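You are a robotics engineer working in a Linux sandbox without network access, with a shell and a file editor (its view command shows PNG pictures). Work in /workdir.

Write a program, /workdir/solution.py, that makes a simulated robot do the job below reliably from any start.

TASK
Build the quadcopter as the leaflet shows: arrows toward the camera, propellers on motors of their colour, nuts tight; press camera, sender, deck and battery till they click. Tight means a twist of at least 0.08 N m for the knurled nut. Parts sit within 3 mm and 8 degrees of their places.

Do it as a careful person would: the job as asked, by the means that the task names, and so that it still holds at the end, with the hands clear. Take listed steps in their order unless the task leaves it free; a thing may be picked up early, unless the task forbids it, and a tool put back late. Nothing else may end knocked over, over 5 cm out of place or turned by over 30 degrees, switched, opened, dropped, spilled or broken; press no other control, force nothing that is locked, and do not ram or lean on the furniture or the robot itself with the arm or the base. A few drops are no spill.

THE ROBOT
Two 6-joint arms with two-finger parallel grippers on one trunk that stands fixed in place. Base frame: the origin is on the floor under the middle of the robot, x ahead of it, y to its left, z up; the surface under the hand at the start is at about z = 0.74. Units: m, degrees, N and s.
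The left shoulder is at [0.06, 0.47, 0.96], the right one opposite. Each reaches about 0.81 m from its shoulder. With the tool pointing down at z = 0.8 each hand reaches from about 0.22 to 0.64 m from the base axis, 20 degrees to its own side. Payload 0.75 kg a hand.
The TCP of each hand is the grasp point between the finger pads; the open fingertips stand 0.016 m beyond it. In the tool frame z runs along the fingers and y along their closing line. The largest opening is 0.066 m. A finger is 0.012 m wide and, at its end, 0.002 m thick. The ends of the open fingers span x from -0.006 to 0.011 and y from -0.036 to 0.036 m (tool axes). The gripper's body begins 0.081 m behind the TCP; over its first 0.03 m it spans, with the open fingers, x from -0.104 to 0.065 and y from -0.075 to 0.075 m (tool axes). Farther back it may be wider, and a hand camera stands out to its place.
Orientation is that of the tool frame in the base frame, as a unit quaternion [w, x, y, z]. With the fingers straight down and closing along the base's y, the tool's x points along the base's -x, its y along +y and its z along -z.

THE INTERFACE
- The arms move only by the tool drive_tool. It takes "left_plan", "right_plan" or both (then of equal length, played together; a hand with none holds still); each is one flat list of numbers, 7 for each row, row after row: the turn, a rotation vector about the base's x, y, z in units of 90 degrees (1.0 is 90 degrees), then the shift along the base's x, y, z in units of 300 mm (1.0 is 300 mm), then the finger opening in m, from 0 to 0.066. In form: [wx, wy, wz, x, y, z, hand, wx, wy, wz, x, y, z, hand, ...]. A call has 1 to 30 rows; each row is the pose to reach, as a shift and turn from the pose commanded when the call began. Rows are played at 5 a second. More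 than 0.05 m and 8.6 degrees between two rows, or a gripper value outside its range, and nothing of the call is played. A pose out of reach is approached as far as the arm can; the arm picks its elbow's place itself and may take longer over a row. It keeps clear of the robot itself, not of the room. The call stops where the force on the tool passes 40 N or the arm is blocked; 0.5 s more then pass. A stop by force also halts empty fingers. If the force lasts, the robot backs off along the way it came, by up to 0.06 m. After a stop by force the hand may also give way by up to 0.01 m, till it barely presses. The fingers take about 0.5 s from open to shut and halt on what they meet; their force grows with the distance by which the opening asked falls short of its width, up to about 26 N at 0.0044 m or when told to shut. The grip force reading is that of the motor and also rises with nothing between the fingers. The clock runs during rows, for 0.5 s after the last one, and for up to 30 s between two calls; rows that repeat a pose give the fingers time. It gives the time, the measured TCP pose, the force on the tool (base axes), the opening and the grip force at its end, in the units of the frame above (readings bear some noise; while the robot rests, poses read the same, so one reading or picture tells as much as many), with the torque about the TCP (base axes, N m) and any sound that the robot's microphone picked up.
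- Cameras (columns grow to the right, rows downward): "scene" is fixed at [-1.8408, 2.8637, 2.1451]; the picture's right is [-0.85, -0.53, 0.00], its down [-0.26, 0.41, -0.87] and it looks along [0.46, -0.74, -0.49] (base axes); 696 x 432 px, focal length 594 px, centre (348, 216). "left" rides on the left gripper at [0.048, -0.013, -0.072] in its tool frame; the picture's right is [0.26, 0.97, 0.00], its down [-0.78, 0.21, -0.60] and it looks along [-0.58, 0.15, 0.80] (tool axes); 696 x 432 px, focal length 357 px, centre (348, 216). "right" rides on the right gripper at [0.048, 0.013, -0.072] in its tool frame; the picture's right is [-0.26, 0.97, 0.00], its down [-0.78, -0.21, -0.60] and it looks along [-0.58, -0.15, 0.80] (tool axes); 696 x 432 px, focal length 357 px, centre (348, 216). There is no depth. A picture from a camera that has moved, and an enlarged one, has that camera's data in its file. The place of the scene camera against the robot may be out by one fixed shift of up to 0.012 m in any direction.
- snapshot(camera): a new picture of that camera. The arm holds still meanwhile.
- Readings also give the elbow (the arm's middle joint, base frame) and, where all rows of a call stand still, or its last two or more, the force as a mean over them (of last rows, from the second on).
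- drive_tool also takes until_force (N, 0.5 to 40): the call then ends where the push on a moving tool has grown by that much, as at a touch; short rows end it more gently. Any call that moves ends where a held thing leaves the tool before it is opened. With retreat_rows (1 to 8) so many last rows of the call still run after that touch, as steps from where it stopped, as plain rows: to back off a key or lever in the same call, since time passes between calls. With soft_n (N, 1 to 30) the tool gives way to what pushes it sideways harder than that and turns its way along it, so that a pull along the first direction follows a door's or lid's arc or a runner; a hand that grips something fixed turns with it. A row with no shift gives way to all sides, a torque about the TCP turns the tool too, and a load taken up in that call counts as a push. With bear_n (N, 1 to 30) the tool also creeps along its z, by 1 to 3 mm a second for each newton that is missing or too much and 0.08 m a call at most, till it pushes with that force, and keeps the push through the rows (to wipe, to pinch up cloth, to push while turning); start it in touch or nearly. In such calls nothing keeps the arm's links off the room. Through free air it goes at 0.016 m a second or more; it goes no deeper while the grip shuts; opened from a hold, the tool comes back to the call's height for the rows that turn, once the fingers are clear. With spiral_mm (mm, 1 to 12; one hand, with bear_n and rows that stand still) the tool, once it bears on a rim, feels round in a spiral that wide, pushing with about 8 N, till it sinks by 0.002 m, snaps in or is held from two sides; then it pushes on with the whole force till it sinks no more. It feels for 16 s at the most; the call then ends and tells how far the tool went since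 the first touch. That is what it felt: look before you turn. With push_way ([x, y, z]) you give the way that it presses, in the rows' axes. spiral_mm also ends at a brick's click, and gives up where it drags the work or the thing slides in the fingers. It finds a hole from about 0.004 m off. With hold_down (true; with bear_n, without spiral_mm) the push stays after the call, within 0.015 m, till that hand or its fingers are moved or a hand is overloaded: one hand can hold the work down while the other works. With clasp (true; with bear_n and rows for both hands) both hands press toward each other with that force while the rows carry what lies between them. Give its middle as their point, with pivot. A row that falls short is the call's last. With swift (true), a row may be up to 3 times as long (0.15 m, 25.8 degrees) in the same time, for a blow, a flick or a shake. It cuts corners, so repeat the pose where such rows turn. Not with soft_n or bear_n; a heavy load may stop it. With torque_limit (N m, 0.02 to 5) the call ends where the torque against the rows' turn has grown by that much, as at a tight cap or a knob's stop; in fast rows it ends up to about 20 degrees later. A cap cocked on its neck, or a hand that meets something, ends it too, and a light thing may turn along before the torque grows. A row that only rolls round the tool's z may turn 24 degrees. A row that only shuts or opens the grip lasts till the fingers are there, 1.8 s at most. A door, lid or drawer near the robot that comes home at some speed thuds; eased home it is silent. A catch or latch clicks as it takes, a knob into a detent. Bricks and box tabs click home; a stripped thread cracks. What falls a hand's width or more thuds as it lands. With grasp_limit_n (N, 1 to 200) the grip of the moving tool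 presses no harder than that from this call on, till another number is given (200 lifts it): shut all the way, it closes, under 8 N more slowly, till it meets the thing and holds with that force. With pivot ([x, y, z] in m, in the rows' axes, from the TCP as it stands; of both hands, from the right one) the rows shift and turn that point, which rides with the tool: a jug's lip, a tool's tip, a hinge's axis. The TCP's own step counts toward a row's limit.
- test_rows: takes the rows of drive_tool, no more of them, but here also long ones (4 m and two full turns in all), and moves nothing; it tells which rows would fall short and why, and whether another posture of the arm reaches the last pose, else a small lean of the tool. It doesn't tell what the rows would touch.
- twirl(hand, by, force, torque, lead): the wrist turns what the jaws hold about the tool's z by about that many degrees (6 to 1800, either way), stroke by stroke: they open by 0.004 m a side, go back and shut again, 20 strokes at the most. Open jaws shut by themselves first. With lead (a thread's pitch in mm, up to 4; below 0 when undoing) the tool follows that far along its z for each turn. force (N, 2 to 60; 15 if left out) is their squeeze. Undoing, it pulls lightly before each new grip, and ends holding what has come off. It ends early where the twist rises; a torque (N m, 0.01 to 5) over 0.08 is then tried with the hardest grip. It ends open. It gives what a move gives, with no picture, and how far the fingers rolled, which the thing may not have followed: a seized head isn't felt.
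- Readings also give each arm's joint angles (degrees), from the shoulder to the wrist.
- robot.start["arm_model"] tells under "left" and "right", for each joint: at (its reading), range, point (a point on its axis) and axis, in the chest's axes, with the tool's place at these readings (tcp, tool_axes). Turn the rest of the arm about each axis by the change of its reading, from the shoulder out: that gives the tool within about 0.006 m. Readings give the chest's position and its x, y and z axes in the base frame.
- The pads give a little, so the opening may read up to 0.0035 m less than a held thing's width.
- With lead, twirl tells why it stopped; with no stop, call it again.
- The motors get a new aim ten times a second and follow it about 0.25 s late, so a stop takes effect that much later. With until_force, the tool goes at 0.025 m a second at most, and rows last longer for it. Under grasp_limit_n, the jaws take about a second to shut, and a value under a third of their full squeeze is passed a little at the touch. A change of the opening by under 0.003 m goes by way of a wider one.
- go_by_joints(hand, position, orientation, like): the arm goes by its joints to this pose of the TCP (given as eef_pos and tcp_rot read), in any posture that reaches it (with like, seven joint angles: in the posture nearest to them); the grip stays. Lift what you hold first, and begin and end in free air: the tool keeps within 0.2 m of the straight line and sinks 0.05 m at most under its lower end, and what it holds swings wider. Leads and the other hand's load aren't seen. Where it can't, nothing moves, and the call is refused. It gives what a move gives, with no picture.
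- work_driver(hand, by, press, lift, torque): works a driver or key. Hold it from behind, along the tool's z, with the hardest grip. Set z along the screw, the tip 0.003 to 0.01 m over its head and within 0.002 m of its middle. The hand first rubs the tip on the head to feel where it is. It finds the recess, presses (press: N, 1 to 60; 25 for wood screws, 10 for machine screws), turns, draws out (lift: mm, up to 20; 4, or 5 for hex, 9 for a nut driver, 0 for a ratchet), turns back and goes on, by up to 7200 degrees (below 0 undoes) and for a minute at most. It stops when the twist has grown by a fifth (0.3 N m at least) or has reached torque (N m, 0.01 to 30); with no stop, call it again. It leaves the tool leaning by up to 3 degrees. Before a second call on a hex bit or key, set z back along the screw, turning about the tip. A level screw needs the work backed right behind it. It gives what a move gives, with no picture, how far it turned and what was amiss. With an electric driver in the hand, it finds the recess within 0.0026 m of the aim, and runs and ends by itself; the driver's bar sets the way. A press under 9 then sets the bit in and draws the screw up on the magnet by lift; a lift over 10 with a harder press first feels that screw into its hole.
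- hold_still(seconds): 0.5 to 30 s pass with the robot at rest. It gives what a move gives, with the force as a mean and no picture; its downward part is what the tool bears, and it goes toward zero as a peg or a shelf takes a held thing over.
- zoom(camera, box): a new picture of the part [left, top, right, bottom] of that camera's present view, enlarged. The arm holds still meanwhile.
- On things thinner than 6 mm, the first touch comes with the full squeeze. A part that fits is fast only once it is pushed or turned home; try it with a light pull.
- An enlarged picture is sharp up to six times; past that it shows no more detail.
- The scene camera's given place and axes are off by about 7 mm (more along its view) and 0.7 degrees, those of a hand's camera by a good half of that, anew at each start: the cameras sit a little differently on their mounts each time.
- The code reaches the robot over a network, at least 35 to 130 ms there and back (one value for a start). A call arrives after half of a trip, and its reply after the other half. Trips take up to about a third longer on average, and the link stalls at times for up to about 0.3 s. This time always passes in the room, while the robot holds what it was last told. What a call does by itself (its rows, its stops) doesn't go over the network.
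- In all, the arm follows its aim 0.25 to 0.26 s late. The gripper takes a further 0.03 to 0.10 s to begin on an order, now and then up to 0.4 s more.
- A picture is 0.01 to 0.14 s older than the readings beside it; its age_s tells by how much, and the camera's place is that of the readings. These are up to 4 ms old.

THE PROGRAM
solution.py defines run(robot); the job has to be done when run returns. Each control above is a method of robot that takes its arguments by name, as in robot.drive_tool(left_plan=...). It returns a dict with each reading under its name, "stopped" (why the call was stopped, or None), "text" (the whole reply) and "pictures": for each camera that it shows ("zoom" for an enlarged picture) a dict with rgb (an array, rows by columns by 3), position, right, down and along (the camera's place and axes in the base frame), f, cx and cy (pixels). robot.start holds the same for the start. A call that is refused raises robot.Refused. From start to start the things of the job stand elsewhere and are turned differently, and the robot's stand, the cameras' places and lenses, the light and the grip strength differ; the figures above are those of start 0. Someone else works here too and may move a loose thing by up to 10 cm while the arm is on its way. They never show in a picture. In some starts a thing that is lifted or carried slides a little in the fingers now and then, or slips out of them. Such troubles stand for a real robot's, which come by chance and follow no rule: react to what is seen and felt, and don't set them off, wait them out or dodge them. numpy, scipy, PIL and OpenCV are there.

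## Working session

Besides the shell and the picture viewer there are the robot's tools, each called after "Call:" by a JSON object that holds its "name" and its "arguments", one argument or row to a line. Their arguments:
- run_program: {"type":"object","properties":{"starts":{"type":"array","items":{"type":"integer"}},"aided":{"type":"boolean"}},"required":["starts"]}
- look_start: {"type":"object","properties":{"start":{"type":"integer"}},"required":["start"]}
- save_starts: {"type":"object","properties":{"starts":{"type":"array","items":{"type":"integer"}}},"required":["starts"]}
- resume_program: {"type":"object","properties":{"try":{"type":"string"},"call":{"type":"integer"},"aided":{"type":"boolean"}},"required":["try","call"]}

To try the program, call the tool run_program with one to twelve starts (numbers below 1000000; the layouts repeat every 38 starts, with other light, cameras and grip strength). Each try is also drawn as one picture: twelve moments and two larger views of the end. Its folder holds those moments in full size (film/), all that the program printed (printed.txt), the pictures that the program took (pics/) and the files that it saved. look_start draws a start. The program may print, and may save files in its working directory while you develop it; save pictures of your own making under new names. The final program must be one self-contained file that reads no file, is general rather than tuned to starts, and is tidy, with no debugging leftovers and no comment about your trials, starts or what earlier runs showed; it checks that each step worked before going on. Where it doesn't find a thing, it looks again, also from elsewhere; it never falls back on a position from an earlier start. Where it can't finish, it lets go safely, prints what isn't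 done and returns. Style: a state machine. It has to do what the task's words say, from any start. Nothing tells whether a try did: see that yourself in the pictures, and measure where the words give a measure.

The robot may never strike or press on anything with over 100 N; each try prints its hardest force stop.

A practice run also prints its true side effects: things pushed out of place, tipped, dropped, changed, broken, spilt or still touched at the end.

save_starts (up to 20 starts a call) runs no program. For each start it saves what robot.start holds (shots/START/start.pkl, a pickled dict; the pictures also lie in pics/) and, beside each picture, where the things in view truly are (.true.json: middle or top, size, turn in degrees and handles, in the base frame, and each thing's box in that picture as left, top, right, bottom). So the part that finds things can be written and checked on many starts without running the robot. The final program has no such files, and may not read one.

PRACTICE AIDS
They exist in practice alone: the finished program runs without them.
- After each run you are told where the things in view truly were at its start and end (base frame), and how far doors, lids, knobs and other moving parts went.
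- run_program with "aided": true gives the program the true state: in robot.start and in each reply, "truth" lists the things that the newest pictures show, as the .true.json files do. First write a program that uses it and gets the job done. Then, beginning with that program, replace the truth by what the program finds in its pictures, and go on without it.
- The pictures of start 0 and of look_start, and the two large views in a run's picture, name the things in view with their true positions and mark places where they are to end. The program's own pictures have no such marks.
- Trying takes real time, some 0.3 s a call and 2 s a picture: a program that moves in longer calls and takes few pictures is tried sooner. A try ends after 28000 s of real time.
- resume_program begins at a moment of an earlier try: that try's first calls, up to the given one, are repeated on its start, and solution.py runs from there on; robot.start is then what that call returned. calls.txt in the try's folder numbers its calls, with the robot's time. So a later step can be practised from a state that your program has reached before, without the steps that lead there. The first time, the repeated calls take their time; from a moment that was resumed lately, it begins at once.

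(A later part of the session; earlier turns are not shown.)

```bash
cd /workdir; wc src/*.py
```

```text
   190    832   5908 src/a_geom.py
   153    903   7359 src/b_solids.py
   311   2426  16796 src/c_shapes.py
   260   1678  13299 src/d_vision.py
   171    951   8209 src/e_arm.py
   249   1736  13163 src/f_find.py
    34    207   1774 src/g_calib.py
   273   1658  13966 src/h_room.py
   314   2183  18818 src/i_plan.py
   102    590   5260 src/j_hand.py
   617   2937  28060 src/k_job.py
  2674  16101 132612 total
```

```bash
cd /workdir; cat src/k_job.py | head -420
```

```text
# ---------------------------------------------------------------------------- the job

State = enum.Enum('State', 'START SURVEY CALIBRATE CHOOSE SEARCH APPROACH GRASP DRAG CARRY SET_DOWN '
                           'ALIGN INSERT NUDGE PRESS PULL RELEASE INSPECT STRAIGHTEN SCREW TIGHTEN '
                           'RECOVER CHECK FINISH DONE')

SURVEY_POSES = ((0, 230, -22), (0, 420, -20), (-5, 530, -5), (-20, 540, 0), (-22, 430, -20),
                (-35, 270, -22), (-55, 380, -20), (-40, 480, -15), (-35, 610, 20), (-48, 580, 10),
                (-62, 500, -10))
MOST_MOVES, MOST_SURVEYS, MOST_SWINGS, ENOUGH_EDGES = 30, 3, 6, 55
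TIGHT, WRIST_FRICTION, STROKE = 0.08, 0.04, 332


class Job:
    """The state machine. Each state is the method of its name and returns the next state."""

    def __init__(self, robot):
        self.robot, self.room = robot, Room()
        self.hands = [Hand(robot, hand, self.room) for hand in HANDS]
        self.planner = Planner(self.room, self.hands)
        self.calibration = Calibration(self.hands)
        self.steps = leaflet(FRAMES[0])
        self.hand, self.move, self.lost, self.views = self.hands[0], None, None, []
        self.looked, self.moves, self.surveys, self.blind, self.swung = None, 0, 0, 0, []

    def run(self):
        state = State.START
        while state is not State.DONE and self.moves < MOST_MOVES + 10:
            try:
                state = getattr(self, state.name.lower())()
            except (Trouble, self.robot.Refused) as trouble:
                print(f'{state.name}: {trouble}')
                self.note_failure(state)
                state = State.RECOVER
        left = [step.kind.name for step in self.steps if not step.done]
        print('Not done: ' + ', '.join(left) if left else 'The quadcopter is built.')

    # ---- helpers

    def use(self, hand):
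        """Makes one hand the working one, with the other out of its way."""
        self.hand = hand
        for other in self.hands:
            if other is not hand:
                other.park()
        return hand

    def nearest_hand(self, point):
        return min(self.hands, key=lambda hand: (not hand.load, norm(point - SHOULDER[hand.hand])))

    def lose(self, thing):
        self.lost = thing
        if thing in self.room.parts:
            self.room.parts.remove(thing)

    def finished(self, step):
        step.done = True
        self.moves, self.surveys, self.planner.failures = 0, 0, []

    def fitted(self, part, step):
        step.part = part
        self.room.mount(part, step.seat)
        if step.kind is not NUT:
            self.finished(step)

    def clicked(self):
        step = self.move and self.move.step
        return bool(step and step.kind.clicks and (step.done or 'snap' in self.hand.sounds))

    def loose_nut(self):
        return next((step for step in self.steps if step.part and not step.done), None)

    def crooked_blade(self):
        return next((blade for blade in self.room.blades()
                     if abs(yaw_of(blade.seat)) > 4 and self.swung.count(blade) < MOST_SWINGS), None)

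    def note_failure(self, state):
        self.moves += 1
        if state in (State.APPROACH, State.GRASP):
            self.planner.failures.append(self.move.start @ self.move.grasp.T)
        elif state in (State.INSERT, State.PRESS, State.PULL) and self.hand.tries > 1:
            self.planner.failures.append(self.move.goal @ self.move.grasp.T)

    # ---- looking closely

    def showing(self, view):
        """How many of the frame's edge samples should show past the fingers and other things."""
        frame = self.room.frame
        return Outline(frame.shape, frame.T, view, self.room.around(frame)).weight.sum()

    def see(self, thing, views, reach, cov=None, least=0.22):
        """Corrects a thing's pose from close views, the newest first. Gives the quality, 0 if it isn't there."""
        kind, T = thing.kind, thing.T
        if cov is None:
            T, cov = self.room.expected(thing, reach, views[0])
        turns = [0]
        if reach > 6 and (kind.period or abs(T[2, 2]) < 0.9):
            turns += [-1, 1, -2, 2, -3, 3] if thing is self.room.frame else [-3, 3]
        fit = locate(thing.shape, [nudged(T, [0, 0, k * reach / 7.5, 0, 0, 0]) for k in turns], views, cov,
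                     reach, self.room.around(thing))
        if reach > 4 and len(views) == 1:
            least = max(least, 0.25, kind.quality)
        if fit.quality < least or fit.support < 12 or kind is NUT and agreement(NUT.shape, [fit.T], views)[0] < 0.6:
            return 0
        if not kind.period:
            fit.T[:3, :3] = swing(T[:3, 2], fit.T[:3, 2]) @ T[:3, :3]
        self.room.put(thing, fit.T)
        return fit.quality

    def must_see(self, thing, views, reach):
        if not (self.see(thing, views, reach) or self.see(thing, views[:1], 2.5 * reach)):
            self.lose(thing)
            raise Trouble(f'the {thing.kind.name} is not where it was')

    def see_load(self, view, cov=None):
        """Corrects how the load sits in the fingers. Unless it has slid, its distance is kept."""
        hand, load, before = self.hand, self.hand.load, self.hand.load.T
        sight, steady = unit(load.middle - view.eye), spread(0.7, 1, 1, 1)
        steady[3:, 3:] -= 0.998 * np.outer(sight, sight)
        quality = self.see(load, [view], 3, steady if cov is None else cov)
        slid = cov is None and norm(difference(load.T, before) / [3, 3, 3, 1, 1, 1]) > 1
        if slid or quality < 0.35:
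            self.see(load, [view], 10, spread(8, 8, 4, 3), quality + (-0.02 if slid else 0.08))
        hand.hold = inv(hand.tool) @ load.T

    def see_blades(self, view):
        """Corrects how the mounted propellers are turned, from a view that has just shown the frame."""
        for blade in self.room.blades():
            T = inv(self.room.frame.T) @ true_turn(blade.shape, blade.T, view, self.room.around(blade))
            self.room.mount(blade, pose(blade.seat[:3, 3], rz(wrapped(2 * yaw_of(T)) / 2)))

    def see_assembly(self, reach):
        view = self.hand.look()
        self.must_see(self.room.frame, [view], reach)
        self.see_blades(view)
        return view

    def sits(self, part, seat, view):
        """Whether a part is seen in its seat. Along the line of sight a picture tells less."""
        misfit = min((difference(T, self.room.frame.T @ seat) for T in part.T @ part.kind.symmetries), key=norm)
        sight = unit(part.middle - view.eye)
        return (norm(misfit[:3]) < 7 and norm(np.cross(misfit[3:], sight)) < 2
                and abs(misfit[3:] @ sight) < (2.8 if np.ptp(part.shape.corners[:, 0]) > 30 else 5))

    def adopt(self, part, view):
        """Takes a part as fitted if it is seen in an open seat and doesn't have to click."""
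        for step in self.steps:
            if step.kind is part.kind and not (step.part or step.kind.clicks) and self.sits(part, step.seat, view):
                self.fitted(part, step)
                return True
        return False

    def misfit(self, view):
        """The turn and shift from the load to its seat, as far as a view shows them."""
        frame = self.room.frame
        self.see_load(view)
        if self.showing(view) > ENOUGH_EDGES:
            self.blind = 0 if self.see(frame, [view], 3) or self.see(frame, [view], 7) else self.blind + 1
        if self.blind > 3:
            raise Trouble('the frame is not where it was')
        return difference(frame.T @ self.move.step.seat, self.hand.load.T)

    def over_goal(self, height):
        """The tool's pose with its load so high over its goal."""
        goal = self.room.frame.T @ self.move.step.seat if self.move.step else self.move.goal
        return raised(goal @ inv(self.hand.hold), height)

    def calibrate_on(self, view):
        """Learns from a view from afar if it shows the frame."""
        frame = self.room.frame
        fit, kind = find_frame(view, spread(3, 10, 50, 10))
        if frame and (fit.quality < 0.3 or kind is not frame.kind):
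            fit = locate(frame.shape, [frame.T], [view], spread(2, 3, 10, 5), 15)
        if fit.quality > 0.3:
            if not frame:
                self.room.frame, self.steps = Thing(kind.shape, fit.T, kind), leaflet(kind)
            self.calibration.add(view, fit)
            self.room.frame.T = self.calibration.place

    def take_stock(self, views):
        """Finds the frame again, and missing parts. True if nothing is lost any more."""
        room, frame, before = self.room, self.room.frame, self.room.frame.T
        for T in (before, likeliest_place(frame, views)):
            room.put(frame, T)
            near = sorted(views, key=self.showing, reverse=True)[:3]
            if near and self.showing(near[0]) > ENOUGH_EDGES and self.see(frame, near, 8, least=frame.kind.quality):
                room.put(frame, on_table(frame.T))
                self.lost = None if self.lost is frame else self.lost
                break
        else:
            room.put(frame, before)
        missing = self.lost and self.lost is not frame and room.missing(self.lost.kind)
        room.find_parts(views)
        if missing and room.missing(self.lost.kind) < missing:
            self.lost = None
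        return not self.lost

    # ---- looking around

    def start(self):
        for hand in self.hands:
            hand.gain = white_balance([self.robot.start['pictures'][hand.hand]['rgb']])
            hand.follow([hand.rest], opening=OPEN)
            hand.jump(hand.rest)
        return State.SURVEY

    def survey(self):
        """Sweeps both hands over the table, each time a little differently."""
        first = not self.room.trays
        self.views, self.surveys = [], self.surveys + 1
        if self.surveys > MOST_SURVEYS:
            self.moves = max(self.moves, MOST_MOVES)
            return State.FINISH
        aside = (0, 1, -1)[(self.surveys - first) % 3]
        for hand in self.hands:
            self.use(hand)
            views = []
            for azimuth, radius, pitch in SURVEY_POSES:
                R = rz((azimuth + 7 * aside) * SIDE[hand.hand])
                T = pose(SHOULDER[hand.hand] + R @ [radius, 0, 30], R @ ry(180 - pitch) @ rz(40 * aside))
                if first:
                    hand.follow([T], free=False)
                views.append(hand.look() if first else hand.look_from(T))
            self.views += views
            if first:
                hand.mount = find_mount(hand.hand, views)
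                for view in views:
                    self.calibrate_on(hand.placed(view))
        if first:
            return State.CALIBRATE if self.room.frame else State.SURVEY
        self.take_stock(self.views)
        if self.lost is self.room.frame:
            return State.SURVEY
        self.lost = None
        return State.CHOOSE

    def calibrate(self):
        """Views the frame from all round to find the joints' offsets, then maps the table."""
        for hand in self.hands[::-1]:
            for T in self.use(hand).viewpoints(self.room.frame.T[:3, 3], 280, 6):
                self.views.append(hand.look_from(T))
                self.calibrate_on(self.views[-1])
        self.views = [view.arm.placed(view) for view in self.views]
        self.room.survey(self.views)
        self.room.find_parts(self.views)
        return State.SURVEY if any(map(self.room.missing, KIT)) else State.CHOOSE

    def search(self):
        """Looks round the place where a thing was lost."""
        point = np.r_[self.lost.middle[:2], TABLE]
        hand = self.use(self.nearest_hand(point))
        views = [hand.look_from(T) for T in hand.viewpoints(point, 250, 4)]
        return State.CHOOSE if self.take_stock(views) else State.SURVEY

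    def choose(self):
        steps = [step for step in self.steps if not step.done]
        self.views, self.moves = [], self.moves + 1
        if self.moves > MOST_MOVES:
            return State.FINISH
        if self.lost:
            return State.SEARCH
        if self.crooked_blade() and not self.hand.load:
            return State.STRAIGHTEN
        if self.loose_nut() and not self.hand.load:
            return State.SCREW
        if not steps:
            return State.CHECK
        if not self.room.loose(steps[0].kind):
            return State.SURVEY
        self.move = self.planner.plan(steps)
        if self.move:
            self.take_over()
            return State.CARRY if self.hand.load else State.APPROACH
        print(f'There is no way to fit the {steps[0].kind.name} as things lie.')
        hand = self.use(self.nearest_hand(self.room.frame.middle))
        thing = hand.load or self.room.loose(steps[0].kind)[0]
        if hand.load:
            hand.let_go()
        self.lose(thing)
        return State.SEARCH

    def take_over(self):
        """Takes on the planned move's hand and its choice among the thing's like-looking poses."""
        self.room.put(self.move.thing, self.move.start)
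        if self.use(self.move.hand).load:
            self.hand.hold = inv(self.hand.tool) @ self.move.start

    # ---- picking up

    def approach(self):
        """Goes over the thing and looks whether it is still there, with room round it."""
        hand, move, thing, kind = self.hand, self.move, self.move.thing, self.move.thing.kind
        hand.travel(hand.above(move.start @ move.grasp.T @ pose(-25 * UP), 20), OPEN)
        self.views = [hand.look()]
        self.room.see_trays(self.views[0])
        self.must_see(thing, self.views, 14)
        frame = self.room.frame
        if 0 < norm(frame.middle - thing.middle) < 190 and self.showing(self.views[0]) > 3 * ENOUGH_EDGES:
            self.must_see(frame, self.views, 5)
        if kind.twins:
            thing.T = true_twin(kind, thing.T, self.views)
        if kind is NUT and abs(thing.T[2, 2]) > 0.9:
            thing.T = true_side(thing.T, self.views)
        if self.adopt(thing, self.views[0]):
            return State.CHOOSE
        tool, heights = thing.T @ move.grasp.T, self.room.heights(self.room.with_riders(thing))
        gap = self.planner.finger_room(tool[None], move.grasp.width, heights)[1][0]
        if norm(difference(thing.T, move.start)) > 12 or not hand.reaches(tool, 21):
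            return State.CHOOSE
        if gap < min(move.start_gap, 8) and self.looked is not thing:
            self.looked = thing
            return State.CHOOSE
        self.move = move._replace(start_gap=gap or move.start_gap)
        return State.GRASP

    def grasp(self):
        """Goes down round the thing under the camera's eye, and shuts the fingers."""
        hand, thing, grasp = self.hand, self.move.thing, self.move.grasp
        hand.line(raised(thing.T @ grasp.T, 16), 20, opening=grasp.width + 14)
        self.views.insert(0, hand.look())
        self.must_see(thing, self.views, 5)
        if self.move.start_gap < FINGER_ROOM[0][0]:
            hand.settle(raised(thing.T @ grasp.T, 13), opening=grasp.width + self.move.start_gap)
        for _ in range(3):
            hand.settle(thing.T @ grasp.T)
            self.must_see(thing, [hand.look()], 3)
            if norm((thing.T @ grasp.T - hand.tool)[:3, 3]) < 3:
                break
        else:
            raise Trouble(f'the fingers did not get round the {thing.kind.name}')
        hold = inv(hand.tool) @ thing.T
        hand.grip(0)
        if self.move.dragged:
            return State.DRAG
        if not -4 < hand.width - grasp.width < 1.5:
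            raise Trouble(f'the fingers shut to {hand.width:.1f} mm on the {thing.kind.name}')
        hold[1, 3] = inv(grasp.T)[1, 3]
        hand.load, hand.hold, hand.held_width, hand.tries = thing, hold, grasp.width, 0
        self.room.put(thing, hand.tool @ hold)
        hand.withdraw(22)
        self.see_load(hand.look(), spread(1.5, 3, 1, 0.5))
        return State.CARRY

    def drag(self):
        hand, move = self.hand, self.move
        hand.line(move.goal @ inv(move.start) @ hand.tool, 6, free=False)
        self.room.put(move.thing, move.goal)
        hand.grip(move.grasp.width + move.goal_gap)
        hand.withdraw()
        self.lose(move.thing)
        return State.SEARCH

    def carry(self):
        hand, step = self.hand, self.move.step
        hand.travel(hand.above(self.over_goal(0), 14 + (step.kind.entry if step else 8)))
        return State.ALIGN if step else State.SET_DOWN

    def set_down(self):
        """Lowers the load step by step: it may have slid down in the fingers."""
        hand = self.hand
        self.see_load(hand.look())
        for height in (16, 10, 5, 0):
            if hand.force[2] < 8:
                hand.line(self.over_goal(height), 3 + height / 2, free=False)
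        hand.bear(2, apply(hand.tool, TIP))
        return State.RELEASE

    # ---- fitting

    def align(self):
        """Brings the part just over its pins or its pocket. If it hides the frame, peeks past it."""
        hand, frame, entry = self.hand, self.room.frame, self.move.step.kind.entry
        hand.sounds, hand.tries, self.blind = '', hand.tries + 1, 0
        view = hand.look()
        self.see_load(view)
        if self.showing(view) < ENOUGH_EDGES or not self.see(frame, [view], 12):
            aside = hand.above(shifted(hand.tool, 35 * unit(hand.tool[:3, 0] * [1, 1, 0])), 15)
            self.must_see(frame, [hand.look_from(aside)], 12)
            view = hand.look_from(hand.above(self.over_goal(0), entry + 10))
        misfit = self.misfit(view)
        if norm(misfit[:5]) > 6 or -misfit[5] > entry + 24:
            hand.line(self.over_goal(entry + 10), 10)
            self.misfit(hand.look())
        hand.line(self.over_goal(entry + 2), 8)
        return State.INSERT

    def insert(self):
        """Bears lightly and slides by what the camera shows till the part sinks and comes to rest.
        Where it stands on a pin or a wall, taps all round that place."""
        hand, kind = self.hand, self.move.step.kind
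        stuck, push, lowest = 0, 3.5, np.inf
        for _ in range(32):
            misfit = self.misfit(hand.look())
            height, off, touches = -misfit[5], norm(misfit[3:5]), hand.force[2] > 3.8
            sinks, lowest = height < lowest - 0.9, min(height, lowest)
            stuck = 0 if sinks else stuck + touches
            push = np.clip(push + 0.4 * max(4.5 - hand.force[2], -2) * (touches or not sinks), 2.5, 8)
            home = height < (kind.slides if stuck > 1 else 1.9 if touches else 0.4) and off < 2.2
            if kind is NUT:
                if home and height < 0.7 + 0.25 * stuck:
                    return State.NUDGE
            elif home or self.clicked():
                return State.PRESS if kind.clicks else State.RELEASE
            if off > 6 or norm(misfit[:2]) > 9 or stuck > 5 or height < -4:
                break
            slide = np.r_[misfit[2] * (kind.period > 0), (1 if touches else 0.7) * misfit[3:5]]
            threaded = 4 < height < kind.entry - 4.5
            if threaded and sinks and kind not in PROPELLERS.values():
                hand.line(raised(hand.tool, max(-0.5 - height, -18)), 5, free=False)
            elif touches and not sinks:
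                radius = (0.7, 1.2, 0.5, 1.6, 0.9)[stuck - 1]
                ring = [np.r_[0, radius * rz(60 * k + 30 * stuck)[:2, 0]] for k in range(6)]
                hand.tap(push, hand.load.T[:3, 3], slide + np.array(ring + [np.zeros(3)]))
            else:
                hand.bear(push + threaded, hand.load.T[:3, 3], slide)
        raise Trouble(f'the {kind.name} does not go in')

    def nudge(self):
        """Pushes a nut to both sides. If it gives, it only stands on the top of its shaft,
        and that tells how far from the camera it truly is."""
```

```bash
cd /workdir; sed -n 418,620p src/k_job.py
```

```text
    def nudge(self):
        """Pushes a nut to both sides. If it gives, it only stands on the top of its shaft,
        and that tells how far from the camera it truly is."""
        hand, misfits = self.hand, []
        for aside in (3, -3):
            hand.tap(3, hand.load.T[:3, 3], [np.r_[0, aside * hand.tool[:2, 1]]])
            view = hand.look()
            misfits.append(self.misfit(view))
        if norm((misfits[0] - misfits[1])[3:5]) < 1.2:
            return State.RELEASE
        sight, too_low = hand.load.middle - view.eye, SHAFT_TOP - NUT_LOOSE + misfits[0][5]
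        hand.hold = inv(hand.tool) @ shifted(hand.load.T, sight / sight[2] * too_low)
        raise Trouble('the nut is not on its shaft')

    def press(self):
        """Presses ever harder till the part clicks."""
        hand, forces = self.hand, [27, 21, 15, 10, 6]
        while not self.clicked():
            if not forces:
                return State.PULL
            hand.bear(forces.pop(), hand.load.T[:3, 3], rows=2)
        return State.RELEASE

    def pull(self):
        """Where no click was heard, lifts the part a little: it is fast if the frame comes with it."""
        hand, frame, step = self.hand, self.room.frame, self.move.step
        hand.bear(1, hand.load.T[:3, 3], rows=2)
        down, standing, sightings = hand.tool, frame.T, []
        hand.line(raised(down, 10), 3, free=False)
        view = hand.look()
        self.see_load(view)
        for T in (standing, hand.load.T @ inv(step.seat)):
            self.room.put(frame, T)
            quality = self.see(frame, [view], 3, spread(2, 1, 1, 1))
            sightings.append((quality, norm((frame.T @ step.seat - hand.load.T)[:3, 3]) < 4))
        self.room.put(frame, standing)
        if not max(sightings)[1]:
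            raise Trouble(f'the {step.kind.name} does not click')
        self.finished(step)
        hand.line(down, 3, free=False)
        return State.RELEASE

    def release(self):
        hand, move = self.hand, self.move
        self.room.put(move.thing, self.over_goal(0) @ hand.hold)
        if self.clicked():
            self.fitted(move.thing, move.step)
        hand.load, hand.sounds = None, ''
        hand.bear(1, apply(hand.tool, TIP))
        hand.grip(move.grasp.width + min(move.goal_gap, 8))
        hand.withdraw(35)
        return State.INSPECT

    def inspect(self):
        """Looks whether the thing has stayed where it was put."""
        thing, step = self.move.thing, self.move.step
        self.hand.grip(OPEN)
        view = self.see_assembly(5) if step else self.hand.look()
        if thing.seat is None:
            self.must_see(thing, [view], 5)
            if step and not self.adopt(thing, view):
                raise Trouble(f'the {thing.kind.name} does not sit in its place')
        return State.CHOOSE

    def straighten(self):
        """Swings a propeller back toward its place, with one blade loose between the fingers."""
        blade = self.crooked_blade()
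        self.swung.append(blade)
        move = self.planner.straightening(blade)
        if not move:
            return State.CHOOSE
        hand, grasp = self.use(move.hand), move.grasp
        hand.travel(hand.above(blade.T @ grasp.T, 25), OPEN)
        self.see_assembly(10)
        hand.line(raised(blade.T @ grasp.T, 12), 8, opening=grasp.width + move.start_gap)
        hand.settle(blade.T @ grasp.T)
        self.see_assembly(4)
        hand.grip(grasp.width + 1.5)
        for _ in range(3):
            self.room.mount(blade, blade.seat @ pose(R=rz(np.clip(-yaw_of(blade.seat), -SWING / 3, SWING / 3))))
            hand.settle(blade.T @ grasp.T, 3)
        hand.grip(grasp.width + move.goal_gap)
        hand.withdraw(35)
        hand.grip(OPEN)
        self.see_assembly(5)
        for step in self.steps:
            step.done &= step.kind is not NUT or norm((step.seat - blade.seat)[:2, 3]) > 1
        return State.CHOOSE

    # ---- screwing

    def on_nut(self, nut, aside=0.0):
        """The tool's pose at the start of a stroke, with the nut so far from the wrist's axis."""
        T = pose(nut.T[:3, 3] + (TIP[2] + 4) * UP, ry(180))
        return T @ pose(R=rz(-STROKE / 2 - self.hand.joints_for(T)[5])) @ pose(-aside * rz(35)[:, 0])

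    def take_nut(self, nut, aside):
        hand = self.hand
        hand.roll(-STROKE / 2, 30)
        self.must_see(self.room.frame, [hand.look()], 4)
        if norm((self.on_nut(nut, aside) - hand.tool)[:3, 3] * [1, 1, 0.5]) > 1.1:
            hand.settle(self.on_nut(nut, aside))

    def turn_nut(self, nut, angle, **options):
        hand, start = self.hand, self.hand.q[5]
        hand.roll(hand.aim[5] + angle, 0, **options)
        if not 12 < hand.width < 18:
            raise Trouble('the fingers lost the nut')
        nut.seat = raised(nut.seat, max(THREAD * (start - hand.q[5]) / 360, NUT_TIGHT - nut.seat[2, 3]))

    def screw(self):
        """Runs a nut down in long strokes till it is nearly on the propeller."""
        step = self.loose_nut()
        nut, hand = step.part, self.use(self.nearest_hand(step.part.middle))
        hand.travel(hand.above(self.on_nut(nut), 25), OPEN)
        if not self.see(nut, [self.see_assembly(10)], 5):
            step.part = None
            self.lose(nut)
            raise Trouble('the nut has come off')
        if self.crooked_blade():
            return State.STRAIGHTEN
        self.room.mount(nut, nut.seat)
        hand.line(self.on_nut(nut), 6, opening=30)
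        for _ in range(8):
            left = 360 * (nut.seat[2, 3] - NUT_TIGHT - 0.3) / THREAD
            if left < 30 or hand.stopped:
                break
            self.take_nut(nut, 0)
            self.turn_nut(nut, min(left, STROKE), torque_limit=0.06)
        return State.TIGHTEN

    def tighten(self):
        """Turns on by small steps, with the nut well within the pads, till the wrist feels it is tight."""
        hand, step = self.hand, self.loose_nut()
        for spare in (0.04, 0.03, 0.015, 0):
            self.take_nut(step.part, 2)
            twists = [0]
            for _ in range(13):
                self.turn_nut(step.part, 7)
                twists.append(hand.twist())
                if np.mean(twists[-2:]) > TIGHT + WRIST_FRICTION + spare:
                    step.seat = step.part.seat = pose([*step.seat[:2, 3], NUT_TIGHT])
                    self.finished(step)
                    hand.grip(30)
                    hand.withdraw(35)
                    return State.CHOOSE
        raise Trouble('the nut does not get tight')

    # ---- ending

    def recover(self):
        """Gets the working hand back into free air."""
        if self.hand.load and self.clicked():
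            return State.RELEASE
        for hand in self.hands:
            if hand.dropped:
                self.lose(hand.load)
                hand.load = None
        hand = self.hand
        if not hand.load:
            hand.grip(hand.width + 8)
        if hand.pressed or hand.clearances([hand.tool], hand.obstacles())[0] < 12:
            hand.withdraw(15)
        return State.CHOOSE

    def check(self):
        """Looks the propellers and nuts over from both sides."""
        frame, views = self.room.frame, []
        for hand in self.hands:
            views += [hand.look_from(T) for T in self.use(hand).viewpoints(frame.middle, 230, 2)]
        verdicts = {step: [] for step in self.steps if step.seat[2, 3] >= MOTOR_TOP and not step.kind.clicks}
        for view in views:
            if self.see(frame, [view], 8):
                self.see_blades(view)
                for step, verdict in verdicts.items():
                    if self.see(step.part, [view], 3):
                        verdict.append(self.sits(step.part, step.seat, view))
        if self.crooked_blade():
            return State.CHOOSE
        for step, verdict in verdicts.items():
            step.done = any(verdict) or not verdict
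        self.moves = MOST_MOVES
        return State.FINISH

    def finish(self):
        """Sets down what is still held and takes the hands away."""
        for hand in self.hands:
            if hand.load:
                self.hand, self.move = hand, self.planner.dropping(hand.load)
                if self.move and self.moves < MOST_MOVES + 5:
                    self.take_over()
                    self.carry()
                hand.let_go()
        for hand in self.hands:
            hand.park()
        return State.DONE


def run(robot):
    Job(robot).run()
```

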